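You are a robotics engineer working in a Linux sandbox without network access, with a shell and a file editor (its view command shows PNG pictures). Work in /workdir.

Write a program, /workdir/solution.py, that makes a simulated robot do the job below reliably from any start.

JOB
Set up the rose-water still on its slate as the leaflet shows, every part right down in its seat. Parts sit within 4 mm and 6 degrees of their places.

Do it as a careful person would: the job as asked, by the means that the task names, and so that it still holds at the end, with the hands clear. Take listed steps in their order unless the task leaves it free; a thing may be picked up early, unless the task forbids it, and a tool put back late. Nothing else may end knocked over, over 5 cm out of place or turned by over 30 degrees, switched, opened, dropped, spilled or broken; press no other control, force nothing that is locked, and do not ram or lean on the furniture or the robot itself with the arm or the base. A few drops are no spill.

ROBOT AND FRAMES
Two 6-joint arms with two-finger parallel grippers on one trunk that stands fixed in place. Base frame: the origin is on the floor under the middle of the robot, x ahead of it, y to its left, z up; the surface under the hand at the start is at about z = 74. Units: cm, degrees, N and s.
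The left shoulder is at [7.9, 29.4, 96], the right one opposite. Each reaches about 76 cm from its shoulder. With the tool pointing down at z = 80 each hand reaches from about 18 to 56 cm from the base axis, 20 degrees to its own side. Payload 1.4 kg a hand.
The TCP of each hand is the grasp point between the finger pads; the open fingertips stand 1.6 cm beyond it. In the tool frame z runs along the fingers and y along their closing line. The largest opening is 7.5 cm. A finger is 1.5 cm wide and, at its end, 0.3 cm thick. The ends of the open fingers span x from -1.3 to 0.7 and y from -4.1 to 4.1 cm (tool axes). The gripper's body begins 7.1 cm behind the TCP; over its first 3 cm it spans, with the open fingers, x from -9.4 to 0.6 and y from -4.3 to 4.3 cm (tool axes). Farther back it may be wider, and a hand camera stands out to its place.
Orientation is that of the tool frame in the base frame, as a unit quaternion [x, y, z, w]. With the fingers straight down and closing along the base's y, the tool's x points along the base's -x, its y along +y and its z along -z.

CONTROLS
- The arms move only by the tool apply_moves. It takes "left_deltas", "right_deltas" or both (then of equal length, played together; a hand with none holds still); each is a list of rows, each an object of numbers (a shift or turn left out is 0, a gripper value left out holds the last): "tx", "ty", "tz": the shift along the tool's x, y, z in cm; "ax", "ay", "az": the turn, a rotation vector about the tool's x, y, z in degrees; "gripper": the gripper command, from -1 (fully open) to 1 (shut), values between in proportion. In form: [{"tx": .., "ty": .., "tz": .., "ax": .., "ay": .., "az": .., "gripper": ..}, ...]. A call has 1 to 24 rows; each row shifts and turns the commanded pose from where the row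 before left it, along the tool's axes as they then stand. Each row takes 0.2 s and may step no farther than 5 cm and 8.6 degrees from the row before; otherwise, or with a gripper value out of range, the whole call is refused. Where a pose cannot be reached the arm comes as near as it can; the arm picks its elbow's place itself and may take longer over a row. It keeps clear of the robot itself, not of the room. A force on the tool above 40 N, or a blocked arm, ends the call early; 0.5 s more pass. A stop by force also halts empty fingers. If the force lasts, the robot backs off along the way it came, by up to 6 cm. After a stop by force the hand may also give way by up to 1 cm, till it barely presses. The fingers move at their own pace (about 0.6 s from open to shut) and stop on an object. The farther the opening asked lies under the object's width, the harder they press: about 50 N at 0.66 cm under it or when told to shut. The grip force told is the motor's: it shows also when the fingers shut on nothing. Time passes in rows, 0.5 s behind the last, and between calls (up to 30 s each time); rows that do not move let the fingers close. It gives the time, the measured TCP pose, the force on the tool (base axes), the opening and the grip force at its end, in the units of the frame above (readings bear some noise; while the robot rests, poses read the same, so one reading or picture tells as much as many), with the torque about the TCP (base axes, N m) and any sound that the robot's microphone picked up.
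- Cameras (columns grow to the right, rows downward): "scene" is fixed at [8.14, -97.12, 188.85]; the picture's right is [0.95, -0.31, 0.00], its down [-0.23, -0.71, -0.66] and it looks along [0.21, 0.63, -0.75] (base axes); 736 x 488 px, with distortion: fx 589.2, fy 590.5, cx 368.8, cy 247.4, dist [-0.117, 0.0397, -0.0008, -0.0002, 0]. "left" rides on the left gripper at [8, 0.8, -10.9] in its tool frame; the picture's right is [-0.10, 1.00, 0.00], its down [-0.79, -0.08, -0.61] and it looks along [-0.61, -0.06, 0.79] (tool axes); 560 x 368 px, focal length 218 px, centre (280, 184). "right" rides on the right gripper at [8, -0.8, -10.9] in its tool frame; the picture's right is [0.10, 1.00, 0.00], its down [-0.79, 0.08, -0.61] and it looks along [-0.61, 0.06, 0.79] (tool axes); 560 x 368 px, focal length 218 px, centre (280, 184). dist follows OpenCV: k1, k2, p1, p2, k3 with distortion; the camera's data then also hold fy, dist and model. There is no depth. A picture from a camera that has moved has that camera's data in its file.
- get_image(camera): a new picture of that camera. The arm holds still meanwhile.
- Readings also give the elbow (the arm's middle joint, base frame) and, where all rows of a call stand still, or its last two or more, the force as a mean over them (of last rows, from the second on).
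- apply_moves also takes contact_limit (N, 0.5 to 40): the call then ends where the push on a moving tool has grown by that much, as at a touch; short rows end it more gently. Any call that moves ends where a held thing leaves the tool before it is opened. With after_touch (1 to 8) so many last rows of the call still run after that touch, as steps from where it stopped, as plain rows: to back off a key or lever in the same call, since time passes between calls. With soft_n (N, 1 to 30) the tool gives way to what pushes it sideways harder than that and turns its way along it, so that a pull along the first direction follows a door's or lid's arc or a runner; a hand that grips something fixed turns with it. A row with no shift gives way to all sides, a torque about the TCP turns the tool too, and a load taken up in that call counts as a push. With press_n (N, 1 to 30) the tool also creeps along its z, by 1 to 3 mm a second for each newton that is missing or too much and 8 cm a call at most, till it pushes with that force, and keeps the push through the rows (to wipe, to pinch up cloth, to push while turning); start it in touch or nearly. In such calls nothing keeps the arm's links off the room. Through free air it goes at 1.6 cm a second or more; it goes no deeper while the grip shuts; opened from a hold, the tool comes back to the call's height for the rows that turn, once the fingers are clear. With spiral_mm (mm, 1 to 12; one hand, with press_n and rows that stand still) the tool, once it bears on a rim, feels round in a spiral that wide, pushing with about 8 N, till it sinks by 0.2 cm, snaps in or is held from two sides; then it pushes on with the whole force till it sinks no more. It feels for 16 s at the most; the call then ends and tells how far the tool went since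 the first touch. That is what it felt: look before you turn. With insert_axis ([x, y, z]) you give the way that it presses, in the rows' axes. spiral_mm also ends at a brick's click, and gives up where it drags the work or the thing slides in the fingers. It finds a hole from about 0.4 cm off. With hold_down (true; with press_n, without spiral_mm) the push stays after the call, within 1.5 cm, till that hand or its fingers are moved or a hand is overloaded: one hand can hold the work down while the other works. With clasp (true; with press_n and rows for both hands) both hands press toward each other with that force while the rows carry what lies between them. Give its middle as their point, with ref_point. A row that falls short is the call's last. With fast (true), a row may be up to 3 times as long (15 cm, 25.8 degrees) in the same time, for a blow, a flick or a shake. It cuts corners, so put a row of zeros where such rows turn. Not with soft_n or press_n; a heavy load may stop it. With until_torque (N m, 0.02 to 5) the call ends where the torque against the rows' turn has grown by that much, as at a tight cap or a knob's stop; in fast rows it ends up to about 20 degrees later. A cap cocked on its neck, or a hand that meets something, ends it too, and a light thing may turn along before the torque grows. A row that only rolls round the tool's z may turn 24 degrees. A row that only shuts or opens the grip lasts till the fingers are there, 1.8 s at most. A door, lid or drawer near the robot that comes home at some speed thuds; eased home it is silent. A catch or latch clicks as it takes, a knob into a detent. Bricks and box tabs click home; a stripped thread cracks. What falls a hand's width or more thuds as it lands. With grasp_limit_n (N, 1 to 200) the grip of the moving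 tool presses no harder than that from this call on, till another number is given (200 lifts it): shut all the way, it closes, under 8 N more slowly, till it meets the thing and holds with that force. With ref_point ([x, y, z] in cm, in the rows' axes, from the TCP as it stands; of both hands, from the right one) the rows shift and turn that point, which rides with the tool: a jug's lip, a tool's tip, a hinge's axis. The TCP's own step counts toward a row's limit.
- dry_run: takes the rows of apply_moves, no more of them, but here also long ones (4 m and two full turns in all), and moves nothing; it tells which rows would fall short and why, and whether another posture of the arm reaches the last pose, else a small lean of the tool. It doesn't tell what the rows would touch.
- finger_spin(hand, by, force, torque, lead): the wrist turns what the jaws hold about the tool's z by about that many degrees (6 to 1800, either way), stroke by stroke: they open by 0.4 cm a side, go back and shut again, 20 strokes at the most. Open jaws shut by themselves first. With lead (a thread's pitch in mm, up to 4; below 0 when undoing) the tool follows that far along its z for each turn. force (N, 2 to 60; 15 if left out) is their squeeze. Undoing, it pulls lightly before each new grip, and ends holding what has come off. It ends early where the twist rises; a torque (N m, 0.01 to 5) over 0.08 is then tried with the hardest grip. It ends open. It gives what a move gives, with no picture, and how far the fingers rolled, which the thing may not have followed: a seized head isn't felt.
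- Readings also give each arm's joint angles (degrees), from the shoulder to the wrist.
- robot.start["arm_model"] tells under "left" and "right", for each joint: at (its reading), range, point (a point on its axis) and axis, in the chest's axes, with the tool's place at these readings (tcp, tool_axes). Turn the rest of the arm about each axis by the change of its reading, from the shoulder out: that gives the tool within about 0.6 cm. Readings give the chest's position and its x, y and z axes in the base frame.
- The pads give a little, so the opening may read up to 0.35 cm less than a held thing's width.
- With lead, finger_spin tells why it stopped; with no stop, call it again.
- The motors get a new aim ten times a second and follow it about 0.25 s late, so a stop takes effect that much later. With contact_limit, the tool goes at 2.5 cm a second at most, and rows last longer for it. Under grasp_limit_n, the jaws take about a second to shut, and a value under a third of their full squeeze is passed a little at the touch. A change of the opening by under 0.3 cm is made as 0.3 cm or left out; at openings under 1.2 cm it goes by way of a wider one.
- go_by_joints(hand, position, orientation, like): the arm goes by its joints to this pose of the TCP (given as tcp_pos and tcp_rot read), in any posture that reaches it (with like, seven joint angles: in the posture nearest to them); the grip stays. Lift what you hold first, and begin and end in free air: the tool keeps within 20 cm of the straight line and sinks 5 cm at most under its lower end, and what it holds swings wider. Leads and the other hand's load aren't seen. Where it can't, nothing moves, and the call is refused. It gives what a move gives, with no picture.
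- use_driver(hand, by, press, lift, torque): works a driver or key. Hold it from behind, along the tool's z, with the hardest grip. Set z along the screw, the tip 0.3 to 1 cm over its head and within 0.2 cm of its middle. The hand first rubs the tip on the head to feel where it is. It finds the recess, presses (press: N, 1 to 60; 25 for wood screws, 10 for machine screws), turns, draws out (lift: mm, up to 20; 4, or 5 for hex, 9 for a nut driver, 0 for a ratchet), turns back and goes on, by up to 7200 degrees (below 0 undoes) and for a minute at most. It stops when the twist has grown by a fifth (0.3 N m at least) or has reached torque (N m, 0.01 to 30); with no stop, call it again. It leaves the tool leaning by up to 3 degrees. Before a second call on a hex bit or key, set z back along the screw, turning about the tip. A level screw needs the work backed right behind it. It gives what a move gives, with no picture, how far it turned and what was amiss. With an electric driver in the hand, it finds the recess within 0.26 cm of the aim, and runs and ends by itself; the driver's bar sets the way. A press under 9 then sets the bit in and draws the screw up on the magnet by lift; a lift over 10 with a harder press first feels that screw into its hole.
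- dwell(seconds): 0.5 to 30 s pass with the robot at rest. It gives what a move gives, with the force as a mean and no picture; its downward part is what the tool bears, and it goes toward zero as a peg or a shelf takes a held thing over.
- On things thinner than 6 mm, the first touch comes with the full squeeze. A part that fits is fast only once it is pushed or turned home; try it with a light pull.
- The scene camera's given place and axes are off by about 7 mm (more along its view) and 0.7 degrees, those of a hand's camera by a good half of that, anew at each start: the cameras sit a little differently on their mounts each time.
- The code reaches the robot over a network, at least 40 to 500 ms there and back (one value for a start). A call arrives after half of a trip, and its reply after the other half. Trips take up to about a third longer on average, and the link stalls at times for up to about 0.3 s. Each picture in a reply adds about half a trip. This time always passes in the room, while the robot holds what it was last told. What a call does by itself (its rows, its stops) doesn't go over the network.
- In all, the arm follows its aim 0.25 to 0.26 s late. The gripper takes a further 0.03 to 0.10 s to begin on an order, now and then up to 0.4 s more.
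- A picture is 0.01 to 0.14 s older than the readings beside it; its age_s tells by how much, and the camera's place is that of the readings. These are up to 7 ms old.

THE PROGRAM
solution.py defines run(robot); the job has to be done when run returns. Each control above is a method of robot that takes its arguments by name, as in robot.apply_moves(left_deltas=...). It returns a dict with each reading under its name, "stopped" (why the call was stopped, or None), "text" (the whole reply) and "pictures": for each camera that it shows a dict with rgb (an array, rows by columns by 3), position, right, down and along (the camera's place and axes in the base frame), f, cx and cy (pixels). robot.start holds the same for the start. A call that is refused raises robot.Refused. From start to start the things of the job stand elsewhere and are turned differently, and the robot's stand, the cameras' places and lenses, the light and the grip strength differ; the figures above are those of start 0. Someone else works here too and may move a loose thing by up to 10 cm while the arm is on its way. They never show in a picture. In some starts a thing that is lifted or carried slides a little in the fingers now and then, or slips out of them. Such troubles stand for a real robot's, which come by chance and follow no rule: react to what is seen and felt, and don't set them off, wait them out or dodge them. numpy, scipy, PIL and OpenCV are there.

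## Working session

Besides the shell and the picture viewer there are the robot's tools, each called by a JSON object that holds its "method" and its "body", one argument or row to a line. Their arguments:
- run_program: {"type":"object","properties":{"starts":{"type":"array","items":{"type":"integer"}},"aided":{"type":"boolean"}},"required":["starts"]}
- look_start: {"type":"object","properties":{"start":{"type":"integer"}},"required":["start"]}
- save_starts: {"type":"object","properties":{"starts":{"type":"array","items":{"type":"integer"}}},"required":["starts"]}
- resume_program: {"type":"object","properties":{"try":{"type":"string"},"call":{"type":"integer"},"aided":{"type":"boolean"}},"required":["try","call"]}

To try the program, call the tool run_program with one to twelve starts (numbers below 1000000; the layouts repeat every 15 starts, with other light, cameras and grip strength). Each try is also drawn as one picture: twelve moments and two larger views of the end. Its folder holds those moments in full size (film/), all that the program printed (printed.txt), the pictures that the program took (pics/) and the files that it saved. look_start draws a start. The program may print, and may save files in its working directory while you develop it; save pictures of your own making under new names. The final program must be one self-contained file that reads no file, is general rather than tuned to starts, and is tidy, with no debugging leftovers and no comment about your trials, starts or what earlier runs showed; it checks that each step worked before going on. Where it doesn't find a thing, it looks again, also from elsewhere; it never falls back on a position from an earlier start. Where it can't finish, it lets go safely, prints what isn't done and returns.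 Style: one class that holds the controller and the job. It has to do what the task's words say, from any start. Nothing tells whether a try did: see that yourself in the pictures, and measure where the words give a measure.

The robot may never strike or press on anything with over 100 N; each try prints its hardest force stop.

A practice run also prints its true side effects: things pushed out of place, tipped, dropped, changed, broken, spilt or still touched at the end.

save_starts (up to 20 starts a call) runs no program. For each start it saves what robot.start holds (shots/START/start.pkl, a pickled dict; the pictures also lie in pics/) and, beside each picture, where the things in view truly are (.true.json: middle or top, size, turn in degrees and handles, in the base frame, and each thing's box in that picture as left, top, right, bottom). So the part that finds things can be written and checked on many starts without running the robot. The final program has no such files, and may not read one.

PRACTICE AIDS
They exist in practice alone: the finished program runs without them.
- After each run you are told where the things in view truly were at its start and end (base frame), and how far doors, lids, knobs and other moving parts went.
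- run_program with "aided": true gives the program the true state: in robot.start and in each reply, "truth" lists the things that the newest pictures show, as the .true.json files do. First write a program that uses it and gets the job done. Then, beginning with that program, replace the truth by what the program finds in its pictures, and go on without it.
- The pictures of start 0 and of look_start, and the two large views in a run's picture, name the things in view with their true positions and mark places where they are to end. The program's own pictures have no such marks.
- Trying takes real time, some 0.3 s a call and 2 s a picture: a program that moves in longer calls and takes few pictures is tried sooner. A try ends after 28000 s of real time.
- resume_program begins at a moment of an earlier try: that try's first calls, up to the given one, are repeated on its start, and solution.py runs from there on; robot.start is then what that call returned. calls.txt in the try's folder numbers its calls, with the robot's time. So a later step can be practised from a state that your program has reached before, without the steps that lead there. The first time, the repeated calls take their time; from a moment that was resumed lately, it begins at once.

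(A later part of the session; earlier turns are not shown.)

```bash
cd /workdir && cat src/d_image.py src/e_grips.py
```

```text
# ------------------------------------------------------------------------------------------------- pictures

def project(view, points):
    return points[..., :2] / np.maximum(points[..., 2:], 1e-3) * view.f + view.middle


def in_frame(view, points):
    pixels = project(view, points)
    return (points[..., 2] > 3) & (pixels > 3).all(-1) & (pixels < view.size - 4).all(-1)


def lookup(image, pixels, *layer):
    """The values at the nearest pixels of an image, or of the given layers of a stack."""
    column, row = (np.clip(pixels[..., i] + 0.5, 0, image.shape[-1 - i] - 1).astype(int) for i in (0, 1))
    return image[(*layer, row, column)]


def sample(image, pixels):
    flat = pixels.reshape(-1, 2).astype(np.float32)
    padded = np.resize(flat, (len(flat) // 4096 + 1, 4096, 2))
    values = cv2.remap(image, padded, None, cv2.INTER_CUBIC, borderMode=cv2.BORDER_REPLICATE)
    return values.reshape(-1, 3)[:len(flat)].reshape(pixels.shape[:-1] + (3,))


def tones(rgb):
    """Brightness and two colour differences, scaled so that their edges compare."""
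    r, g, b = np.moveaxis(cv2.GaussianBlur(rgb.astype(np.float32), (0, 0), 0.5), 2, 0)
    return np.dstack([0.3 * r + 0.55 * g + 0.15 * b, 1.2 * (r - g), 0.9 * (g - b)])


def edge_normals(view, T, edges):
    """Where a body's edge points fall in the picture, and the normals there; T is its pose from the camera."""
    pixels = project(view, carry(T, edges[:, :3]))
    return pixels, unit(project(view, carry(T, edges[:, :3] + 0.01 * edges[:, 3:])) - pixels)[:, ::-1] * [1, -1]


def edge_peaks(image, pixels, normals, reach=4):
    """For each pixel the offsets along its normal at which the picture has an edge, and their weights."""
    t = np.arange(-reach - 1, reach + 1.1, 0.5)
    tangents = normals[:, ::-1] * [1, -1]
    lines = pixels[:, None] + t[:, None] * normals[:, None]
    left, mid, right = (sample(image, lines + s * tangents[:, None]) for s in (-0.8, 0, 0.8))
    profile = (left + mid + right) / 3
    slope = norm(profile[:, 2:] - profile[:, :-2], axis=2)
    across = 1.6 * norm(right - left, axis=2)[:, 2:-2]
    before, here, after = slope[:, :-2], slope[:, 1:-1], slope[:, 2:]
    floor = 2.5 + 0.04 * np.maximum(profile[:, 2:-2, 0], 0)
    peak = (here > before) & (here >= after) & (here > 0.4 * maximum_filter1d(here, 11, axis=1))
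    weight = peak * here ** 2 / (here ** 2 + floor ** 2 + across ** 2) * np.sqrt(here / (here + 4 * floor))
    offset = t[2:-2] + 0.25 * np.clip((after - before) / np.maximum(2 * here - before - after, 1e-6), -1, 1)
    best = np.argsort(-weight, axis=1)[:, :4]
    return np.take_along_axis(offset, best, 1), np.take_along_axis(weight, best, 1)


def edge_maps(view, blur):
    """How clearly each pixel lies on an edge of each of eight directions."""
    if not view.maps:
        gx, gy = cv2.Sobel(view.tones, -1, 1, 0) / 8, cv2.Sobel(view.tones, -1, 0, 1) / 8
        xx, xy, yy = (gx * gx).sum(2), (gx * gy).sum(2), (gy * gy).sum(2)
        floor = (3 + 0.05 * view.tones[..., 0]) ** 2
        along = [xx * np.cos(a) ** 2 + xy * np.sin(2 * a) + yy * np.sin(a) ** 2 for a in np.arange(8) * np.pi / 8]
        view.maps[0] = np.array([a / (a + floor + 6 * (xx + yy - a)) for a in along], np.float16)
    if blur not in view.maps:
        side = 2 * int(4 * blur + 3) + 1
        view.maps[blur] = np.array([cv2.GaussianBlur(m, (0, 0), blur) - cv2.blur(m, (side, side))
                                    for m in view.maps[0].astype(np.float32)], np.float16)
    return view.maps[blur]


def crowding(pixels):
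    """Weights that make each stretch of edge count alike, however many points fall on it."""
    return 1 / cKDTree(pixels).query_ball_point(pixels, 2.5, return_length=True)


def pixel_slopes(view, T, points, normals):
    """How far each edge point moves along its normal for each twist of its body."""
    seen = carry(T, points)
    pull = np.c_[normals, -(normals * seen[:, :2]).sum(1) / seen[:, 2]] * view.f / seen[:, 2:] @ T[:3, :3]
    return np.c_[pull, np.cross(points, pull)]


def trace(view, T, edges):
    """The picture's edges near those of a body at the pose T from the camera."""
    pixels, normals = edge_normals(view, T, edges)
    offsets, weights = edge_peaks(view.tones, pixels, normals)
    return Record(points=edges[:, :3], pixels=pixels, normals=normals, offsets=offsets, weights=weights,
                  share=crowding(pixels))


def edge_errors(view, T, near, blur):
    """For the traced points of a body at T: how far the picture bears each out, its error and its slopes."""
    shift = ((project(view, carry(T, near.points)) - near.pixels) * near.normals).sum(1)
    weights = near.weights * np.exp(-0.5 * ((near.offsets - shift[:, None]) / blur) ** 2)
    total = weights.sum(1)
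    error = (weights * near.offsets).sum(1) / np.maximum(total, 1e-9) - shift
    return near.share * total / (total + 0.15), error, pixel_slopes(view, T, near.points, near.normals)


def scan_edges(sights, covariance, rng, tries):
    """The twist, within a covariance, that roughly lays a body's edges best on those of some pictures."""
    probes = []
    for view, T, edges in sights:
        pixels, normals = edge_normals(view, T, edges)
        weights = crowding(pixels)
        some = rng.random(len(edges)) < weights * 420 / len(sights) / weights.sum()
        heading = np.round(np.arctan2(normals[some, 1], normals[some, 0]) * 8 / np.pi).astype(int) % 8
        probes.append((view, T, edges[some, :3], heading))
    root = np.linalg.cholesky(covariance)
    best, draws = np.zeros((1, 6)), rng.normal(size=(tries, 6))
    for blur in (3.5, 3.5, 2, 2, 2, 1, 1, 1):
        draws = np.vstack([best, draws])
        moves = twist(draws @ root.T)
        score = np.hstack([lookup(edge_maps(view, blur), project(view, carry(T @ moves, points)), heading)
                           for view, T, points, heading in probes]).mean(1, dtype=np.float32)
        best = draws[np.argsort(0.002 / blur * (draws ** 2).sum(1) - score)[:30]]
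        scatter = np.linalg.cholesky(np.cov(best.T) + 1e-4 * np.eye(6))
        draws = best[rng.integers(len(best), size=tries // 3)] + 0.6 * rng.normal(size=(tries // 3, 6)) @ scatter.T
    return root @ best[:4].mean(0)


def polish(sights, covariance, move):
    """The best fit of a body's edges close to a twist: the twist, the length borne out and the whole length."""
    traces = [trace(view, T @ twist(move), edges) for view, T, edges in sights]
    for blur in (1.5, 1.5, 1.2, 1, 0.8, 0.7):
        weight, error, J = map(np.concatenate, zip(*[edge_errors(view, T @ twist(move), near, blur)
                                                     for (view, T, _), near in zip(sights, traces)]))
        move = np.linalg.solve(inv(covariance) + J.T * weight @ J, J.T * weight @ (error + J @ move))
    return Record(move=move, merit=weight.sum() - move @ np.linalg.solve(covariance, move),
                  length=sum(near.share.sum() for near in traces))


def match_edges(sights, covariance, rng, tries=2500, scans=4):
    """The likeliest twist of a body for some pictures: the best fit close by, or a clearly better one farther off.

    Each sight is a view, the body's pose from its camera, and the edge points that show there.
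    """
    covariance = covariance + 1e-9 * np.eye(6)
    best = polish(sights, covariance, np.zeros(6))
    for _ in range(scans):
        found = polish(sights, covariance, scan_edges(sights, covariance, rng, tries))
        best = max(best, found, key=lambda fit: fit.merit)
        if best.merit > 0.56 * best.length:
            break
    return best.move


# Each paint's range of brightness, redness and blueness, as logarithms against the table's colour.
PAINTS = {'slate': (-1.3, -.55, -.18, 0, .15, .42), 'brass': (-1.3, .1, 0, .36, -1.3, -.25),
          'black': (-2.6, -1, -.12, .12, -.2, .35), 'copper': (-2, -.2, .3, 1.4, -.9, .05),
          'wood': (-1.3, -.4, .1, .27, -.3, .02), 'steel': (-1.1, .25, -.15, -.02, .12, .4),
          'glass': (-.55, -.05, -.22, -.07, .17, .35), 'white': (-.1, .4, -.15, -.05, .22, .42),
          'table': (-.45, .2, -.04, .05, -.1, .1)}
CELL, FIELD_CORNER, FIELD_SIZE = 0.5, np.array([22.0, -80]), (148, 320)
CELLS = np.c_[FIELD_CORNER + CELL * grid(*map(np.arange, FIELD_SIZE)), np.full(np.prod(FIELD_SIZE), TABLE)]


def tint(rgb, table):
    r, g, b = np.moveaxis(np.log((cv2.GaussianBlur(rgb.astype(np.float32), (0, 0), 0.6) + 8) / (table + 8)), 2, 0)
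    return np.dstack([g, r - g, b - g]).astype(np.float32)


def paint_share(view, paint):
    """How well each pixel fits a paint."""
    low, high = np.array(PAINTS[paint], np.float32).reshape(3, 2).T
    off = (view.tint - np.clip(view.tint, low, high)) / np.float32([0.15, 0.04, 0.07])
    return np.exp(-0.5 * (off ** 2).sum(-1))


def cell_pixels(view, level):
    """The homography from a level of cells to a view's pixels."""
    camera = np.array([[view.f, 0, view.middle[0]], [0, view.f, view.middle[1]], Z]) @ inv(view.T)[:3]
    return camera @ [[0, CELL, FIELD_CORNER[0]], [CELL, 0, FIELD_CORNER[1]], [0, 0, TABLE + level * CELL], Z]


def paint_volume(views, paints, levels):
    """For cells over the table, by level, how far the views agree that something with these paints is there."""
    total = np.zeros((levels, *FIELD_SIZE, 2), np.float32)
    for view in views:
        share = np.max([paint_share(view, paint) for paint in paints], axis=0)
        trust = view.open * (1 - share * view.explained) + (1 - view.open) * share * (1 - view.explained)
        layer = np.dstack([trust * (share - 0.3), trust]).astype(np.float32)
        seen = carry(inv(view.T), CELLS)
        weight = ((seen[:, 2] > 3) * 45 / np.maximum(norm(seen, axis=1), 30)).reshape(*FIELD_SIZE, 1).astype(np.float32)
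        for k in range(levels):
            total[k] += weight * cv2.warpPerspective(layer, cell_pixels(view, k), FIELD_SIZE[::-1],
                                                     flags=cv2.INTER_LINEAR | cv2.WARP_INVERSE_MAP)
    return total[..., 0] / (total[..., 1] + 0.4)


def table_top(views):
    """How far each cell lies inside the rim of the table that the views show."""
    bare = cv2.erode(np.uint8(paint_volume(views, ['table'], 1)[0] > 0.2), np.ones((3, 3)))
    labels = cv2.connectedComponents(bare)[1]
    largest = np.argwhere(labels == np.bincount(labels.ravel())[1:].argmax() + 1)[:, ::-1]
    top = cv2.fillConvexPoly(np.zeros(FIELD_SIZE, np.uint8), cv2.convexHull(largest.astype(np.int32)), 1)
    return cv2.distanceTransform(np.pad(top, 1), cv2.DIST_L2, 5)[1:-1, 1:-1].ravel() * CELL


def paint_fit(volume, body, T):
    """For each cell, how well the body at the pose T over that cell fills a volume and leaves its surround free."""
    skin = body.skin[carry(T, body.skin[:, :3])[:, 2] < (len(volume) - 1) * CELL]
    skin = skin[(np.arange(60) * 0.618 % 1 * len(skin)).astype(int)]
    inside, halo, foot = (carry(T, skin[:, :3] + out * skin[:, 3:]) for out in (-0.1, 1.2, 2.5))
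    halo = np.vstack([halo, foot * [1, 1, 0]])
    halo = halo[(body.distance(carry(inv(T), halo)) > 0.9) & (halo[:, 2] > -0.5)]
    fit, padded = 0, np.pad(volume, ((0, 0), (50, 50), (50, 50)))
    for points, weight in ((inside, 1), (halo, -0.75)):
        for i, j, k in np.round(points / CELL).astype(int) + [50, 50, 0]:
            level = padded[np.clip(k, 0, len(volume) - 1)]
            fit = fit + level[i:i + FIELD_SIZE[0], j:j + FIELD_SIZE[1]] * np.float32(weight / len(points))
    return fit


def tumble_fit(volume, body, seeds, rng):
    """Poses through some seed points, turned any way, at which a body fills a volume well, and how well."""
    skin = body.skin[(np.arange(50) * 0.618 % 1 * len(body.skin)).astype(int)]
    inside, halo = skin[:, :3] - 0.1 * skin[:, 3:], skin[:, :3] + 1.2 * skin[:, 3:]
    points = np.vstack([inside, halo[body.distance(halo) > 0.9]])

    def merit(T):
        cells = np.round((carry(T, points) - CELLS[0]) / CELL).astype(int)
        i, j, k = np.moveaxis(np.clip(cells, 0, [FIELD_SIZE[0] - 1, FIELD_SIZE[1] - 1, len(volume) - 1]), -1, 0)
        values = volume[k, i, j]
        return values[:, :50].mean(1) - 0.75 * values[:, 50:].mean(1) - (cells[:, :50, 2] < 0).mean(1)

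    R = Rotation.from_quat(rng.normal(size=(20000, 4))).as_matrix()
    T = pose(rng.choice(seeds, len(R)), R) @ pose(-rng.choice(inside, len(R)))
    T = T[np.argsort(-merit(T))[:400]]
    for size in np.linspace(1, 0.15, 50):
        trial = T @ twist(size * rng.normal(size=(len(T), 6)) * np.repeat([0.5, 0.5 / body.radius], 3), body.centre)
        T = np.where((merit(trial) > merit(T))[:, None, None], trial, T)
    return T, merit(T)


# --------------------------------------------------------------------------------------------- seats and grips

def step(part, base, x, z, clear, *mouths, turns=0):
    """A part sits at x, z on its base, comes down from clear above that, and enters a mouth at each further height.

    A part that isn't free to face any way has so many turns that are alike.
    """
    return Record(part=part, base=base, seat=pose([x, 0, z]), clear=clear, mouths=mouths, turns=turns)


STEPS = {s.part: s for s in (
    step(BURNER, SLATE, -7.5, 1.96, 3, 0.5), step(BOTTLE, SLATE, 8.5, 1.9, 3.5, 0.5),
    step(WICK, BURNER, 0, 2.12, 3.5, 1.0), step(CONE, BOTTLE, 0, 4.75, 4.3, 1.8),
    step(STOVE, SLATE, -7.5, 1.89, 7.5, 0.5), step(TRIPOD, SLATE, 8.5, 1.82, 11, 0.8, turns=3),
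    step(BOILER, STOVE, 0, 7.0, 3.5, 1.0, turns=2), step(POT, TRIPOD, 0, 11.32, 3, 0.55),
    step(SIEVE, BOILER, 0, 7.0, 4.3, 1.8), step(COIL, POT, 0, -1.3, 11, 5.5, 2.4),
    step(COLUMN, BOILER, 0, 8.0, 4, 0.8), step(HELMET, COLUMN, 0, 5.02, 3.3, 0.8),
    step(PIPE, HELMET, 8, 0.6, 3.5, 1.2, turns=1), step(DIAL, PIPE, -8, 8.54, 3.7, 1.5))}
PUSH, RUBS = 1.0, (0.17, 0.33)

# For things that aren't round: the turn after which they look alike, and the turns that colours can't tell apart.
UNROUND = {SLATE: (360, [0, 180]), LEAFLET: (360, [0]), STEPPED: (360, [0, 180]), DRILLED: (180, [0]), PIPE: (360, [0]),
           BOILER: (180, np.arange(0, 180, 15)), TRIPOD: (120, np.arange(0, 120, 10)), COIL: (90, np.arange(0, 360, 45))}
ROUNDS = [(LEAFLET, STOVE, TRIPOD), (DRILLED, STEPPED, BOILER, POT), (PIPE, HELMET, COLUMN, COIL, BURNER, BOTTLE),
          (SIEVE, CONE, DIAL, WICK)]
# Where a hand goes to look over the table: heading, distance, height, pitch and the heading that it looks toward.
SURVEY = [(22, 28, 102, 12), (30, 39, 97, 28, -38), (2, 42, 100, 18), (-22, 36, 98, 26, 35), (-28, 38, 102, 24),
          (-45, 30, 102, 12), (-5, 25, 101, 5)]
STANDS = [(PIPE, STEPPED, pose(0.6 * Z)), (WICK, DRILLED, pose([9.75, 0, 2.4])), (WICK, DRILLED, pose([-9.75, 0, 2.4]))]


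def hold(frame, gap, aside=0, slant=0, toll=0):
    """Pads so far apart on a frame's z (or at a height on the part's axis) or aside of it, with the hand either way round.

    They close across that line or at a slant to it. A makeshift hold has a toll; one over 4 is so rough that
    the part may shift as the pads close.
    """
    frame = pose(frame * Z) if np.isscalar(frame) else frame
    return [(frame, pose(y * Y, turn(X, a)), gap, toll) for y, a in sorted({(aside, slant), (-aside, -slant)})]


HOLDS = {
    BURNER: hold(1.7, 5.4),
    BOTTLE: hold(3.2, 3.76) + hold(6.05, 1.84),
    WICK: (hold(1.6, 2.2) + hold(1.85, 2.2) + hold(1.3, 2.2, toll=1) + hold(0.5, 1.3, toll=3)
           + hold(1.45, 3, -0.16, 65, toll=5)),
    CONE: (hold(3.4, 4) + hold(1, 0.9, toll=3) + hold(3.5, 0.15, 1.94, toll=4) + hold(1.9, 4.5, 0.78, 60, toll=5)
           + hold(3, 1.9, 1.3, 110, toll=9)),
    STOVE: hold(7, 0.3, 5.3) + hold(1, 0.23, 5.27, toll=2),
    TRIPOD: hold(11.1, 1.8, 4.3),
    BOILER: hold(8.2, 5.9),
    POT: hold(6.6, 0.22, 4.05),
    SIEVE: hold(2.25, 1.2) + hold(0.12, 5.2, toll=4),
    COIL: hold(10.8, 1.9) + hold(1.3, 0.86),
    COLUMN: (hold(3.5, 5.74) + hold(5, 5.74) + hold(5.6, 5.94) + hold(0.9, 6.1, toll=3) + hold(4.9, 0.25, 2.8, toll=4)
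             + hold(2.9, 5.8, 2.4, 90, toll=4)),
    HELMET: hold(6.1, 1.9) + hold(0.6, 5.9, toll=6),
    PIPE: (hold(pose([-8, 0, 9.3]), 1.3) + hold(pose([8, 0, 2.7]), 1.14)
           + hold(pose([0, 0, 7.02], turn(Y, 103.8)), 1.14)),
    DIAL: (hold(2.6, 3.5) + hold(2.3, 3.5, toll=1) + hold(1, 0.4, toll=4) + hold(2.6, 1, 1.2, 90, toll=4)
           + hold(1.57, 3.45, 0.82, 58, toll=5))}
SQUEEZE = {BOTTLE: 32, CONE: 22, DIAL: 25, WICK: 35, SIEVE: 35}
WEIGHTS = {STOVE: 1.9, TRIPOD: 1.1, BOILER: 1.7, POT: 0.9, COIL: 0.8, COLUMN: 0.5, HELMET: 0.6, BURNER: 0.5}
TIPPY = (COIL, CONE, DIAL)
SPINS, APPROACH, LIFT = 36, 5.5, 4
ALL_ROUND = spin(np.arange(SPINS)[:, None] * 360 / SPINS)


def make_grips(name, body):
    """The hand's poses in a part's frame, by spin and kind, with their costs and each kind's gap between the pads."""
    pitches = np.arange(-172, 181, 8) if name in (PIPE, COIL) else np.r_[-170:-100:10, -100:100:5, 100:181:10]
    depths = [(0, 0, 0), (0, 0.6, 0.2), (0.25, 1.1, 0.7)] + [(0.3, 1.35, 2)] * (name in (COLUMN, CONE, DIAL, WICK))
    kinds = [(frame, pads @ pose(R=tool_turn(0, pitch)) @ pose([-x, 0, -z]), gap, cost + toll, toll > 4)
             for frame, pads, gap, toll in HOLDS[name] for pitch in pitches for x, z, cost in depths]
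    frames, local, gaps, costs, rough = map(np.array, zip(*kinds))
    hands, clear = frames @ ALL_ROUND @ local, True
    for widths, least in ((opening(gaps), 0.2), (gaps, -0.7)):
        balls = np.array([hand_balls(0, width) for width in widths])
        room = np.array([body.distance(carry(T, balls[..., :3]).reshape(-1, 3)).reshape(len(gaps), -1) for T in hands])
        clear &= ((room - balls[..., 3]) / balls[..., 4]).min(-1) > least
    some = clear.any(0)
    return Record(name=name, T=hands[:, some], gap=gaps[some], rough=rough[some],
                  cost=np.where(clear, costs, np.inf)[:, some])


def middle(thing, T):
    return carry(T, [thing.body.centre])[0]


def opening(gap, spare=3.0):
    return np.minimum(gap + spare, 7.5)


def resting_poses(name, body, doubt=0.0):
    """The poses in which a part lies still on a flat top at z = 0, with some doubt as to where its weight is."""
    if name == PIPE:
        return [pose(0.8 * Z, turn(X, side)) for side in (90, -90)]
    r, z = np.hypot(*body.cloud[:, :2].T), body.cloud[:, 2]
    outlines = np.r_[np.c_[r, z], np.c_[-r, z]].round(2)
    hull, weight = ConvexHull(outlines), np.array([0, body.skin[:, 2].mean()])
    poses = {0: np.eye(4)}
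    for (a, b), (nr, nz, offset) in zip(outlines[hull.simplices], hull.equations):
        if nr > -0.01 and -doubt < (weight - a) @ unit(b - a) < norm(b - a) + doubt and norm(b - a) > 1 - doubt:
            tilt = np.degrees(np.arctan2(abs(nr), -nz))
            poses.setdefault(round(tilt / 6), pose(-offset * Z, turn(Y, tilt)))
    return list(poses.values())


def table_poses(thing, fallen):
    """The poses, turned every way, in which a thing may be met on a flat top; only tippy ones fall by themselves."""
    rests = resting_poses(thing.name, thing.body, 0.3 * fallen) if thing.name in STEPS else [np.eye(4)]
    return [spin(a) @ T for T in rests if fallen or T[2, 2] > (-0.99 if thing.name in TIPPY else 0.99)
            for a in np.arange(0, UNROUND.get(thing.name, [1])[0] if abs(T[2, 2]) > 0.99 else 360,
                               np.clip(60 / thing.body.radius, 4, 30))]


def stances(name, body):
    """The poses in which a part may be left on a flat top: its resting poses, and leans from which it falls to one."""
    def touching(R):
        return pose(-(body.cloud @ R[2]).min() * Z, R)

    found, weight = [], [body.skin[:, :3].mean(0)]
    for rest, T in enumerate(resting_poses(name, body)):
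        upright, leans = T[2, 2] > 0.99, {}
        if T[2, 2] < -0.99 or upright and name in (COIL, DIAL):
            continue
        found.append(Record(T=T, rest=rest, steady=True, cost=6 * (name in TIPPY) if upright else 1.5))
        if name == PIPE:
            leans = {a: turn(X, a * T[2, 1]) @ T[:3, :3] @ turn(Y, -17) for a in (-65, -45, -25, 25, 50)}
        for a in (-55, -30, 30, 55)[2 * upright:] if name != PIPE else ():
            heights = [carry(touching(R), weight)[0, 2] for R in turn(Y, np.linspace(0, 1.2 * a, 6)) @ T[:3, :3]]
            if (np.diff(heights) > 0).all():
                leans[a] = turn(Y, a) @ T[:3, :3]
        found += [Record(T=touching(R), rest=rest, steady=False, cost=abs(a) / 30) for a, R in leans.items()]
    for stance in found:
        stance.T = pose(-carry(stance.T, [body.centre])[0] * [1, 1, 0]) @ stance.T
    return found


def box_distance(points, low, high):
    return norm(points - np.clip(points, low, high), axis=-1)


def ball_distance(points, balls):
    square = (points ** 2).sum(1)[:, None] - 2 * points @ balls[:, :3].T + (balls[:, :3] ** 2).sum(1)
    return (np.sqrt(np.maximum(square, 0)) - balls[:, 3]).min(1)
```

```bash
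cd /workdir && cat src/f_class.py src/g_see.py
```

```text
# ---------------------------------------------------------------------------------------------------- the job

def sigmas(shift, degrees):
    """The covariance of a twist with these spreads, given for all three axes or for each."""
    return np.diag(np.r_[np.broadcast_to(shift, 3), np.radians(np.broadcast_to(degrees, 3))] ** 2)


ARM_ERRORS = [np.diag(np.radians([0.8, 0.8, 0.8, 3.5, 3.5, 2.5]) ** 2),
              np.diag(np.radians([0.05, 0.06, 0.1, 0.5, 0.7, 0.3]) ** 2),
              sigmas(0.9, 0.9), sigmas(0.07, 0.22), sigmas(0.35, 0.45)]
WANDER = slice(18, 24)


class Setback(Exception):
    """A step didn't go as planned."""


class StillBuilder:
    """Sees, plans and moves for the whole job."""

    def __init__(self, robot):
        self.robot = robot
        self.rng = np.random.default_rng(1)
        self.fingers = {side: make_finger(side) for side in (1, -1)}
        self.palm = solid(box('black', (-9.6, 1), (-6.4, 6.4), (-11, -6)))
        self.things = {name: Record(name=name, body=body, T=None, holder=None, misses=0, at=slice(60 + 6 * i, 66 + 6 * i))
                       for i, (name, body) in enumerate(make_bodies().items())}
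        for name in STEPS:
            self.things[name].grips = make_grips(name, self.things[name].body)
        self.arms = [Record(name=name, side=side, root=np.array([6, 30 * side, 96.0]), at=slice(at, at + 30),
                            held=None, table=[], seen_at=np.eye(4), lag=np.c_[np.zeros(6), DRAG],
                            lag_doubt=np.array([np.diag([1, s ** 2]) for s in DRAG_SPREAD]))
                     for name, side, at in (('left', 1, 0), ('right', -1, 30))]
        self.x = np.zeros(60 + 6 * len(self.things))
        self.P = block_diag(*ARM_ERRORS * 2, np.zeros((len(self.x) - 60,) * 2))
        self.seated, self.inland, self.lost = [], None, {}
        self.read(robot.start)
        for arm in self.arms:
            arm.aim = arm.q
            arm.mount = inv(forward(arm, arm.q)[0]) @ self.camera_reading(robot.start['pictures'][arm.name])

    # ------------------------------------------------------------------------------------------ what is known
    # The state holds five sixes for each arm (joint offsets, joint give under load, the base's place, a slowly
    # wandering rest and the camera's mount) and a twist for each thing, which rides with the hand that holds it.

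    def read(self, reply):
        for arm in self.arms:
            turned = Rotation.from_quat(reply[arm.name + '_tcp_rot']).as_matrix()
            arm.q = backward(arm, pose(reply[arm.name + '_tcp_pos'], turned))
            if np.isnan(arm.q).any():
                arm.q = np.delete(np.array(reply[arm.name + '_joint angles'], float), 2)
            arm.width = reply[arm.name + '_grip_width']
        return reply

    @staticmethod
    def camera_reading(picture):
        axes = np.array([picture['right'], picture['down'], picture['along']], float).T
        return pose(picture['position'], Rotation.from_matrix(axes).as_matrix())

    def other(self, arm):
        return self.arms[arm is self.arms[0]]

    def posture(self, arm, q):
        """The hand's true pose at joint readings q, and the true points and axes of the joints."""
        offsets, give, base, wander, _ = self.x[arm.at].reshape(5, 6)
        T, points, axes = forward(arm, q + np.degrees(offsets + give * burden(arm, q)))
        base = twist(base, arm.root)
        return base @ T @ twist(wander), carry(base, points), axes

    def hand(self, arm):
        return self.posture(arm, arm.q)[0]

    def joints_for(self, arm, T):
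        """The joint readings at which the hand truly has the poses T."""
        offsets, give, base, wander, _ = self.x[arm.at].reshape(5, 6)
        q = backward(arm, inv(twist(base, arm.root)) @ T @ inv(twist(wander)))
        q = np.where(q[..., 2:3] > FOREARM_BEND + 7, q, np.nan) - np.degrees(offsets)
        return q - np.degrees(give * burden(arm, q))

    def hand_link(self, arm, q):
        """The hand's pose, and its twist in the base frame for each change of the state."""
        T, points, axes = self.posture(arm, q)
        joints = np.c_[np.cross(points, axes), axes].T
        A = np.zeros((6, len(self.x)))
        A[:, arm.at][:, :24] = np.hstack([joints, joints * burden(arm, q), adjoint(pose(arm.root)), adjoint(T)])
        return T, A

    def linked(self, parent, T, at):
        """The pose and twists of something that sits at T on a parent, with its own twist in the state."""
        T, A = parent[0] @ T @ twist(self.x[at]), parent[1].copy()
        A[:, at] = adjoint(T)
        return T, A

    def parent_link(self, arm):
        return self.hand_link(arm, arm.q) if arm else (np.eye(4), np.zeros((6, len(self.x))))

    def place(self, thing):
        return self.hand(thing.holder) @ thing.T if thing.holder else thing.T

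    def settle_state(self):
        for thing in self.things.values():
            if thing.T is not None:
                thing.T = thing.T @ twist(self.x[thing.at])
            self.x[thing.at] = 0

    def belief(self):
        """A copy of the whole estimate, to go back to."""
        return self.x.copy(), self.P.copy(), [t.T for t in self.things.values()], [arm.seen_at for arm in self.arms]

    def believe(self, belief):
        self.x, self.P = belief[0].copy(), belief[1].copy()
        for thing, T in zip(self.things.values(), belief[2]):
            thing.T = T
        for arm, T in zip(self.arms, belief[3]):
            arm.seen_at = T

    def put(self, thing, T, covariance):
        """Starts a thing's estimate afresh."""
        thing.T, thing.misses = T, 0
        self.P[thing.at], self.P[:, thing.at] = 0, 0
        self.loosen(thing, covariance)

    def loosen(self, thing, covariance):
        self.P[thing.at, thing.at] += covariance

    def jolt(self, arm, scale):
        """Allows for the play in an arm's joints, which a touch shifts without the readings showing it."""
        self.P[arm.at, arm.at][WANDER, WANDER] += sigmas(0.08, 0.25) * scale ** 2

    def hand_over(self, thing, arm):
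        """From now on the thing rides with that arm's hand, or with none."""
        T, A = self.linked(self.parent_link(thing.holder), thing.T, thing.at)
        parent = self.parent_link(arm)
        F = np.eye(len(self.x))
        F[thing.at] = adjoint(inv(T)) @ (A - parent[1])
        self.P = F @ self.P @ F.T
        (arm or thing.holder).held = thing if arm else None
        (arm or thing.holder).lag_doubt[:, 0, 0] += 0.1
        thing.T, thing.holder = inv(parent[0]) @ T, arm

    def learn(self, A, error, noise):
        """Takes in a measurement that is off by the error and changes by A with the state."""
        gain = self.P @ A.T @ inv(A @ self.P @ A.T + noise)
        self.x += gain @ error
        self.P = self.P - gain @ A @ self.P

    # ------------------------------------------------------------------------------------------------- seeing

    def shoot(self, arm):
        """A new view from a hand's camera."""
        picture = self.robot.get_image(camera=arm.name)['pictures'][arm.name]
        q = backward(arm, self.camera_reading(picture) @ inv(arm.mount))
        arm.q = arm.q if np.isnan(q).any() else q
        rgb = np.asarray(picture['rgb'])
        return Record(arm=arm, q={a.name: a.q for a in self.arms}, width={a.name: a.width for a in self.arms},
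                      f=picture['f'], middle=np.array([picture['cx'], picture['cy']]) - 0.5, rgb=rgb,
                      size=np.array(rgb.shape[1::-1]), tones=tones(rgb), maps={}, support={}, wander=0)

    def stage(self, view):
        """All that the view's camera may see: the pose of each from the camera, and its twists for the state."""
        hands = {arm.name: self.hand_link(arm, view.q[arm.name]) for arm in self.arms}
        view.T, A_camera = self.linked(hands[view.arm.name], view.arm.mount, slice(view.arm.at.stop - 6, view.arm.at.stop))
        links = {}
        for name, (T, A) in hands.items():
            for side, body in self.fingers.items():
                links[name, side] = body, T @ pose(Y * side * view.width[name] / 2), A
            links[name, 0] = self.palm, T, A
        for name, thing in self.things.items():
            if thing.T is not None:
                parent = hands[thing.holder.name] if thing.holder else self.parent_link(None)
                links[name] = thing.body, *self.linked(parent, thing.T, thing.at)
        return {key: Record(key=key, body=body, T=inv(view.T) @ T, A=adjoint(inv(T)) @ (A - A_camera))
                for key, (body, T, A) in links.items()}

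    def hidden(self, view, items, points):
        """Which points, given from the camera, are out of the picture or behind something."""
        out = ~in_frame(view, points)
        other = self.other(view.arm)
        balls = self.balls(other, view.q[other.name], view.width[other.name])[FINGER_BALLS:]
        centres, far = carry(inv(view.T), balls[:, :3]), norm(points, axis=1, keepdims=True)
        along = np.clip(points @ centres.T / far, 0, far)
        out |= ((centres ** 2).sum(1) - 2 * along * (points @ centres.T / far) + along ** 2 < balls[:, 3] ** 2).any(1)
        for item in items.values():
            centre = middle(item, item.T)
            along = np.clip(points @ centre / far[:, 0], 0, far[:, 0])
            live = np.flatnonzero(~out & (norm(points * along[:, None] / far - centre, axis=1) < item.body.radius + 0.2))
            if len(live):
                back = inv(item.T)
                out[live] = blocked(item.body, back[:3, 3], carry(back, points[live]))
        return out

    def show_edges(self, view, items, only=None):
        """Gives each item the edge points that it shows in the view; returns the items that show enough."""
        drawn = []
        for item in items.values():
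            centre = middle(item, item.T)
            aside = angle(centre, Z) - np.degrees(np.arcsin(min(item.body.radius / norm(centre), 1)))
            if aside < 57 and (item.key == only if only else item.body is not self.palm and item.key != LEAFLET):
                edges = outline(item.body, inv(item.T)[:3, 3])
                item.edges = edges[np.arange(len(edges)) * 0.618 % 1 < 32 / norm(centre)]
                drawn.append(item)
        if not drawn:
            return []
        out = self.hidden(view, items, np.vstack([carry(item.T, item.edges[:, :3]) for item in drawn]))
        for item, gone in zip(drawn, np.split(out, np.cumsum([len(item.edges) for item in drawn]))):
            item.edges = item.edges[~gone]
        return [item for item in drawn if len(item.edges) >= 12]

    def line_up(self, view):
        """Moves the state roughly onto the picture wherever it is too unsure for matching edge by edge."""
        kept = self.P
        shown = self.show_edges(view, self.stage(view))
        groups = {}
        for item in shown:
            thing = self.things.get(item.key)
            loose = thing and (thing.holder or thing.name in view.doubted)
            groups.setdefault(item.key if loose else item.key[0] if thing is None else 'table', []).append(item)
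        for key in sorted(groups, key=lambda key: (key != view.arm.name, key != 'table')):
            now = self.stage(view)
            lead = now[max(groups[key], key=lambda item: len(item.edges)).key]
            offsets = [inv(lead.T) @ now[item.key].T for item in groups[key]]
            edges = np.vstack([np.c_[carry(T, item.edges[:, :3]), item.edges[:, 3:] @ T[:3, :3].T]
                               for T, item in zip(offsets, groups[key])])
            covariance = lead.A @ self.P @ lead.A.T
            J = pixel_slopes(view, lead.T, edges[:, :3], edge_normals(view, lead.T, edges)[1])
            if ((J @ covariance) * J).sum(1).mean() > 1 and len(edges) >= 30:
                found = match_edges([(view, lead.T, edges)], covariance * 1.5, self.rng)
                self.learn(lead.A, found, sigmas(0.01, 0.03))
        self.P = kept

    def absorb(self, view, doubted=()):
        """Updates the state from a view's edges, and notes how well each thing in it is borne out."""
        for arm in self.arms:
            T = forward(arm, view.q[arm.name])[0]
            travel = untwist(inv(arm.seen_at) @ T)
            memory = np.exp(-norm(travel[:3]) / 25 - norm(travel[3:]))
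            at = np.arange(len(self.x))[arm.at][WANDER]
            self.x[at] *= memory
            self.P[at] *= memory
            self.P[:, at] *= memory
            self.P[np.ix_(at, at)] += (1 - memory ** 2) * ARM_ERRORS[3]
            arm.seen_at = T
        prior, view.doubted = self.x.copy(), doubted
        self.line_up(view)
        shown = self.show_edges(view, self.stage(view))
        for item in shown:
            item.near, item.slack = trace(view, item.T, item.edges), np.zeros(6)
        for blur in (1.5, 1.5, 1.2, 1, 0.8, 0.8, 0.7, 0.7):
            now, info, pull = self.stage(view), np.zeros_like(self.P), np.zeros_like(self.x)
            for item in shown:
                item.T, item.A = now[item.key].T, now[item.key].A
                self.weigh_edges(view, item, blur)
                info += item.A.T @ item.info @ item.A
                pull += item.A.T @ item.pull
            P = np.linalg.solve(np.eye(len(self.x)) + self.P @ info, self.P)
            step = prior + P @ (pull + info @ (self.x - prior)) - self.x
            self.x = self.x + step
            for item in shown:
                item.slack = item.play @ (item.pull - item.info @ item.A @ step)
        self.P = (P + P.T) / 2
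        self.settle_state()
        view.wander = self.x[view.arm.at][WANDER].copy()
        view.support = {item.key: Record(share=item.support, length=item.near.share.sum()) for item in shown}
        return view

    @staticmethod
    def weigh_edges(view, item, blur):
        """What an item's edges say about its pose from the camera, allowing for faults of its model."""
        T = item.T @ twist(item.slack)
        weight, error, J = edge_errors(view, T, item.near, blur)
        item.support = weight.sum() / item.near.share.sum()
        weight *= 0.6 * np.clip((item.support - 0.3) / 0.15, 0, 1)
        info = J.T @ (J * weight[:, None])
        centre = item.edges[:, :3].mean(0)
        ray, size = inv(T)[:3, 3] - centre, 0.5 + norm(item.edges[:, :3].std(0))
        play = sigmas(0.015 + 0.0012 * norm(ray), 2 / size)
        play[:3, :3] += np.outer(ray, ray) * ((0.025 + 0.0008 * norm(ray)) / size) ** 2
        item.play = adjoint(pose(centre)) @ play @ adjoint(pose(centre)).T
        soften = inv(np.eye(6) + info @ item.play)
        item.info, item.pull = soften @ info, soften @ (J.T @ (weight * error) + info @ item.slack)

    def tally(self, support):
        """Counts for each thing how often in a row it hasn't been where it should be."""
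        for name, seen in support.items():
            if name in self.things and seen.length > 20 and not 0.33 < seen.share < 0.45:
                plain = seen.share < 0.2 and seen.length > 50
                self.things[name].misses = self.things[name].misses + 1 + plain if seen.share < 0.4 else 0

    def look(self, arm):
        view = self.absorb(self.shoot(arm))
        self.tally(view.support)
        return view

    def slacken(self, thing, scale):
        """Allows for a thing having slid in the fingers or on what it stands on."""
        if thing.holder:
            about = adjoint(inv(thing.T))
            slack = about @ sigmas([0.25, 0.08, 0.25], [1.5, 4, 1.5]) @ about.T
        else:
            slack = self.standing(thing.T, 0.2) + (scale > 1) * sigmas(0.06, 1.5)
        self.loosen(thing, slack * scale ** 2)

    def confirm(self, thing, *arms):
        """Looks at a thing, which has to be about where it is thought to be; a poor fit is tried with more slack."""
        views, before, fits = [self.shoot(arm) for arm in arms], self.belief(), []
        for scale, order in ((0, 1), (2, 1), (4, -1)):
            self.believe(before)
            self.slacken(thing, scale)
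            for arm in arms:
                self.jolt(arm, scale / 3)
            supports = [self.absorb(view, [thing.name]).support for view in views[::order]]
            seen = [s[thing.name] for s in supports if thing.name in s] or [Record(share=0.5, length=1)]
            share = np.average([s.share for s in seen], weights=[s.length ** 0.5 for s in seen])
            fits.append(Record(merit=share - 0.02 * scale, belief=self.belief(), supports=supports))
            if all(s.share > 0.56 - 1.2 / s.length for s in seen):
                break
        best = max(fits, key=lambda fit: fit.merit)
        self.believe(best.belief if best.merit > 0.37 else before)
        for support in best.supports:
            self.tally(support)
        if best.merit <= 0.37:
            thing.misses = 2
            raise Setback(f'the {thing.name} isn\'t where it was')
        return best
```

```bash
cd /workdir && cat src/h_find.py
```

```text
    # ------------------------------------------------------------------------------------------------ finding

    def prepare(self, view):
        """Gives a view its colours against the table's, and weights for the pixels that nothing known explains."""
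        kept, self.x = self.x, self.x.copy()
        self.x[view.arm.at][WANDER] = view.wander
        view.items, self.x = self.stage(view), kept
        if not hasattr(view, 'tint'):
            points = carry(inv(view.T), grid(np.arange(32, 85, 1.5), np.arange(-62, 63, 1.5), [TABLE]))
            points = points[~self.hidden(view, view.items, points)]
            if len(points) > 150:
                view.arm.table.append(np.median(sample(view.rgb, project(view, points)), axis=0))
            view.tint = tint(view.rgb, np.median(view.arm.table, axis=0))
        solids, rests, slate, rings = np.zeros((4, *view.rgb.shape[:2]), np.float32)
        for key, item in view.items.items():
            for shell in item.body.shells:
                points = carry(item.T, shell)
                pixels = project(view, points[points[:, 2] > 1]).round().clip(-9999, 9999).astype(np.int32)
                if len(pixels) > 2:
                    mask = {SLATE: slate, DRILLED: rests, STEPPED: rests}.get(key, solids)
                    cv2.fillConvexPoly(mask, cv2.convexHull(pixels), 1)
            if key == SLATE:
                points = carry(item.T, item.body.skin[item.body.paint == 'brass', :3])
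                rings[tuple(project(view, points[in_frame(view, points)]).round().astype(int).T[::-1])] = 1
        if self.inland is not None:
            top = np.float32(self.inland.reshape(FIELD_SIZE) > 0)
            solids = np.maximum(solids, 1 - cv2.warpPerspective(top, cell_pixels(view, 0), view.rgb.shape[1::-1]))
        solids, rests, slate = (cv2.dilate(mask, np.ones((3, 3))) for mask in (solids, rests, slate))
        view.open = (1 - solids) * (1 - rests)
        view.explained = np.max([solids, rests * paint_share(view, 'wood'), slate * paint_share(view, 'slate'),
                                 cv2.dilate(rings, np.ones((7, 7)))], axis=0)

    def sights(self, thing, T, views, most=5):
        """The best views of a thing at the pose T, each with the thing's pose from the camera and its edges."""
        sights = []
        centre = middle(thing, T)
        for view in sorted(views, key=lambda view: norm(view.T[:3, 3] - centre)):
            item = Record(key=thing.name, body=thing.body, T=inv(view.T) @ T)
            if len(sights) < most and self.show_edges(view, {**view.items, thing.name: item}, thing.name):
                sights.append((view, item.T, item.edges))
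        return sights

    def rate(self, thing, T, views):
        """The share of a thing's edges at the pose T that the views bear out, each within its own small error."""
        found, length = 0, 15
        for sight in self.sights(thing, T, views):
            fit = polish([sight], sigmas(0.003 * norm(sight[1][:3, 3]), 0.1), np.zeros(6))
            found, length = found + fit.merit, length + fit.length
        return found / length

    def refine(self, thing, T, views, shift, free):
        """The pose near T at which a thing's edges fit the views best; unless it is free it stays as it rests."""
        swing = min(45 / thing.body.radius, 9)
        frame = adjoint(pose(thing.body.centre, T[:3, :3].T))
        covariance = frame @ (sigmas(shift / 2, 1.3 * swing) if free else sigmas(
            [shift, shift, 0.15], [0.7, 0.7, 1 if abs(T[2, 2]) > 0.99 and thing.name not in UNROUND else swing])) @ frame.T
        for scale in (1, 0.4, 0.1) if free else (1, 0.1):
            sights = self.sights(thing, T, views)
            if sights:
                T = T @ twist(match_edges(sights, covariance * scale, self.rng, 700, 1))
        return T

    def lying(self, thing, views, allowed, fallen):
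        """Likely poses of a thing on the bare table by its colours, each with its merit."""
        poses = table_poses(thing, fallen)
        tall = 1 if thing.name == LEAFLET else max(carry(T, thing.body.cloud)[:, 2].max() for T in poses)
        volume = paint_volume(views, set(thing.body.paint), int(tall / CELL) + 3)
        fits = np.array([paint_fit(volume, thing.body, T) for T in poses]) * allowed
        least, most = (0.35, 30) if fallen and thing.name in STEPS else (0.5, 6 if thing.name in TIPPY else 3)
        least, guesses = max(0.08, least * fits.max()), []
        while len(guesses) < most and fits.max() > least:
            k, i, j = np.unravel_index(fits.argmax(), fits.shape)
            guesses.append((fits.max(), pose([*(FIELD_CORNER + CELL * np.array([i, j])), TABLE]) @ poses[k]))
            alike = [angle(T[:3, 2], poses[k][:3, 2]) < 50 for T in poses]
            fits[alike, max(i - 6, 0):i + 7, max(j - 6, 0):j + 7] = 0
        return guesses

    def leaning(self, thing, views):
        """Likely poses of a thing on or against others by its colours, each with its merit."""
        volume, world = paint_volume(views, set(thing.body.paint), 44), self.world()
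        cells = np.argwhere((volume > 0.25) & (self.inland.reshape(FIELD_SIZE) > 0))
        seeds = CELLS[0] + CELL * cells[:, [1, 2, 0]]
        room = self.free_space(np.vstack([seeds, CELLS[:1]]), world, table=0)[:-1]
        volume[tuple(cells[room < -0.2].T)] = -0.5
        seeds, guesses = seeds[(room > 0) & (room < 3)], []
        poses, merits = tumble_fit(volume, thing.body, seeds, self.rng) if len(seeds) else ([], np.zeros(0))
        for i in np.argsort(-merits)[:(merits > 0.1).sum()]:
            alike = [norm(middle(thing, T) - middle(thing, poses[i])) < 2.5 and angle(T[:3, 2], poses[i][:3, 2]) < 25
                     for _, T in guesses]
            if len(guesses) < 12 and not any(alike) and -0.8 < self.clearance(thing, poses[i], world, 0) < 1:
                guesses.append((merits[i], poses[i]))
        return guesses

    def clearance(self, thing, T, world, table=TABLE):
        return self.free_space(carry(T, thing.body.cloud[::3]), world, table=table).min()

    def sunk(self, thing, T):
        """The pose T, moved straight down or up till the thing just bears on what is under it."""
        world, T = self.world(thing.name), pose(Z) @ T
        for _ in range(25):
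            T = pose(-(self.clearance(thing, T, world) + 0.05).clip(0, 3) * Z) @ T
        return T

    def guesses(self, thing, views, allowed, fallen):
        """Poses worth trying for a thing, each with its merit and whether the thing is free to tilt there."""
        homes = [self.things[rest].T @ seat for name, rest, seat in STANDS
                 if name == thing.name and self.things[rest].T is not None]
        guesses = [(0.4, T, False) for T in homes]
        if fallen or not homes:
            guesses += [(merit, T, False) for merit, T in self.lying(thing, views, allowed, fallen)]
        if fallen and thing.name in STEPS:
            guesses += [(merit, T, True) for merit, T in self.leaning(thing, views)]
            if STEPS[thing.name].base in self.seated + [SLATE] and self.things[SLATE].T is not None:
                guesses.append((0.3, self.seat_pose(thing.name), True))
        if thing.name in self.lost:
            leans = [np.zeros(3)] + list(0.4 * ring(6)) * (thing.name in STEPS)
            guesses += [(0.3, self.sunk(thing, self.lost[thing.name] @ twist(np.r_[0, 0, 0, lean], thing.body.centre)),
                         thing.name in STEPS) for lean in leans]
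        return guesses

    def offers(self, thing, guesses, views):
        """Each guess fitted to the views and rated, if there is room for it; it ranks lower upside down."""
        for merit, T, free in guesses:
            T = self.refine(thing, T, views, 0.8 + 0.04 * thing.body.radius, free)
            if thing.name in UNROUND:
                spins = T @ spin(np.array(UNROUND[thing.name][1]))
                T = self.refine(thing, max(spins, key=lambda T: self.rate(thing, T, views)), views, 0.25, free)
            if self.has_room(thing, T) and not (free and self.clearance(thing, T, self.world()) > 0.5):
                rating = self.rate(thing, T, views) - 0.02 * (1 - T[2, 2]) - 0.03 * free
                yield Record(thing=thing, T=T, place=middle(thing, T), merit=merit, rating=rating,
                             rank=rating + 0.3 * merit - 0.1 * (T[2, 2] < -0.9))

    def search(self, things, views, fallen=False):
        """The poses that views offer for things, one for each place, the best borne out first."""
        def best(offers):
            return [offer for offer in sorted(offers, key=lambda offer: -offer.rank) if not any(
                rival.thing is offer.thing and rival.rank > offer.rank and norm(rival.place - offer.place) < 2
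                for rival in offers)]

        for view in views:
            self.prepare(view)
        allowed = (self.inland > 1.2) & (CELLS[:, 0] < 87) & (self.free_space(CELLS + Z, self.world()) > 0)
        found = []
        for thing in things:
            offers = best(list(self.offers(thing, self.guesses(thing, views, allowed.reshape(FIELD_SIZE), fallen), views)))
            for near in offers[:3 * (fallen and thing.body.radius < 4)]:
                turned = [pose([*(near.place - middle(thing, T))[:2], TABLE]) @ T for T in table_poses(thing, fallen)]
                offers += self.offers(thing, [(near.merit, T, False) for T in turned], views)
            found += offers
        return best(found)

    def has_room(self, thing, T):
        return self.clearance(thing, T, self.world(*[rest for name, rest, _ in STANDS if name == thing.name])) > -0.6

    def accept(self, offer, least):
        """Gives a missing thing an offered pose if that is borne out so well and there is room for it."""
        thing = offer.thing
        if thing.T is None and offer.rating > least and self.has_room(thing, offer.T):
            self.put(thing, offer.T, self.standing(offer.T, 0.3))
            self.lost.pop(thing.name, None)

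    @staticmethod
    def standing(T, shift):
        """The covariance of a thing that rests at about the pose T."""
        flat = adjoint(pose(R=T[:3, :3].T))
        upright = T[2, 2] > 0.995 and T[2, 3] < TABLE + 0.4
        return flat @ sigmas([shift, shift, 0.03 if upright else 0.1], [0.15, 0.15, 3] if upright else 2.5) @ flat.T

    def anchor(self, views):
        """Finds the slate while the cameras' true poses are still unknown; tells whether that worked."""
        slate, tries = self.things[SLATE], []
        for view in views:
            self.prepare(view)
            tries += [(merit, view, T) for merit, T in self.lying(slate, [view], True, False)[:1]]
        before, results = self.belief(), [(0.15, self.belief())]
        for _, view, T in sorted(tries, key=lambda t: -t[0])[:3]:
            for flip in (0, 180):
                self.believe(before)
                self.put(slate, T @ spin(flip), sigmas([7, 7, 0.02], [0.05, 0.05, 5]))
                item = self.stage(view)[SLATE]
                self.learn(skew(unit(inv(item.T)[:3, 3])) @ item.A[:3], np.zeros(3), np.eye(3))
                same_arm = [view] + [other for _, other, _ in tries if other.arm is view.arm][:2]
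                seen = [s for s in (self.absorb(other).support.get(SLATE) for other in same_arm) if s]
                borne = sum((s.share - 0.3) * s.length for s in seen) / sum([s.length for s in seen], 100)
                results.append((borne, self.belief()))
        self.believe(max(results, key=lambda result: result[0])[1])
        return slate.T is not None

    def reconcile(self, views):
        """Works out the arms' errors and the things' poses anew from the views, starting from what is known."""
        self.P = block_diag(*[0.25 * part for part in ARM_ERRORS] * 2, np.zeros((len(self.x) - 60,) * 2))
        for thing in self.things.values():
            if thing.T is not None:
                self.put(thing, thing.T, self.standing(thing.T, 0.5))
        for view in sorted(views, key=lambda view: -sum(s.length for key, s in view.support.items() if key in self.things)):
            self.absorb(view)

    def take_stock(self, views):
        """Finds what isn't known yet in the views, the large things first."""
        if self.things[SLATE].T is None:
            if not self.anchor(views):
                return
            slate = self.things[SLATE].T[:3, 3]
            for view in sorted(views, key=lambda view: angle(view.T[:3, 2], slate - view.T[:3, 3])):
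                self.prepare(self.absorb(view))
            self.inland = table_top(views)
        for names in ROUNDS + [list(self.things)]:
            wanted = [self.things[name] for name in names if self.things[name].T is None]
            if wanted:
                for offer in self.search(wanted, views):
                    self.accept(offer, 0.4)
                if names is ROUNDS[1] or names is ROUNDS[-1]:
                    self.reconcile(views)

    def inspect(self, target, count, elevations, distances):
        """Views of a place from several sides."""
        views = []
        for arm in sorted((arm for arm in self.arms if not arm.held), key=lambda arm: norm(arm.root - target)):
            if len(views) < count:
                self.park(self.other(arm))
                self.open_to(arm, 0.4)
                for q in self.viewpoints(arm, target, elevations, distances, self.other_balls(arm))[:60]:
                    eye = (self.posture(arm, q)[0] @ arm.mount)[:3, 3]
                    if len(views) < count and all(angle(eye - target, view.T[:3, 3] - target) > 20 for view in views):
                        path = self.route(arm, q)
                        if path is not None:
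                            self.follow(arm, path)
                            views.append(self.look(arm))
        return views

    def missing(self):
        return [thing for name, thing in self.things.items() if thing.T is None and (name in STEPS or name in self.lost)]

    def strays(self):
        """The loose things that pictures have failed to show in their places."""
        return [thing for name, thing in self.things.items()
                if thing.T is not None and thing.misses > 1 and not thing.holder and name not in self.seated + [SLATE]]

    def sweep(self, swerve):
        """Views of the whole table from both hands."""
        views = []
        for arm in self.arms:
            self.park(self.other(arm))
            self.open_to(arm, 0.4)
            for heading, *spot in SURVEY:
                self.travel(arm, self.around_root(arm, heading + swerve, *spot))
                views.append(self.shoot(arm) if self.inland is None else self.look(arm))
        return views

    def survey(self):
        """Looks over the whole table, and again from elsewhere for what that doesn't show."""
        views = []
        for swerve in (0, 9):
            if self.inland is None:
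                views += self.sweep(swerve)
                self.take_stock(views)
        if self.inland is None:
            raise Setback('the slate is nowhere to be seen')
        self.comb(views, [])

    def comb(self, views, places):
        """Looks round some places, then all over the table, and closely at what is likely, till nothing is missing."""
        tried = []
        for place in places + [None] + list(grid([72, 45], [-30, 30, 0, -55, 55], [TABLE])):
            if not self.missing():
                return
            if place is not None:
                views += self.inspect(np.r_[place[:2], TABLE + 2], 4, [58, 45, 70], [30, 36, 44])
            elif places:
                views += self.sweep(0)
            for again in (True, True, False):
                offers = self.search(self.missing(), views, fallen=True)
                for offer in offers:
                    self.accept(offer, 0.44 if any(norm(offer.place - near) < 4 for near in tried) else 0.58)
                likely = [offer.place for offer in offers if offer.thing.T is None and offer.rating > 0.15
                          and all(norm(offer.place - near) > 4 for near in tried)]
                if not (likely and again):
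                    break
                tried.append(likely[0])
                views += self.inspect(likely[0], 3, [50, 35, 65, 80], [19, 23, 28, 36])

    def lose(self, thing):
        self.lost[thing.name], thing.T = thing.T, None

    def find_lost(self):
        """Looks for the things that aren't where they were, once they have had time to come to rest."""
        for _ in range(3):
            for thing in self.strays():
                self.lose(thing)
            if self.lost:
                self.robot.dwell(seconds=10)
                places = np.array([middle(self.things[name], T) for name, T in self.lost.items()])
                self.comb([], list(places[spread(places * [1, 1, 0], 15)]))
            for name in set(self.lost) - set(STEPS):
                self.put(self.things[name], self.lost.pop(name), sigmas(0.3, 1))
            if self.lost:
                raise Setback(f'the {" and the ".join(self.lost)} can\'t be found')
```

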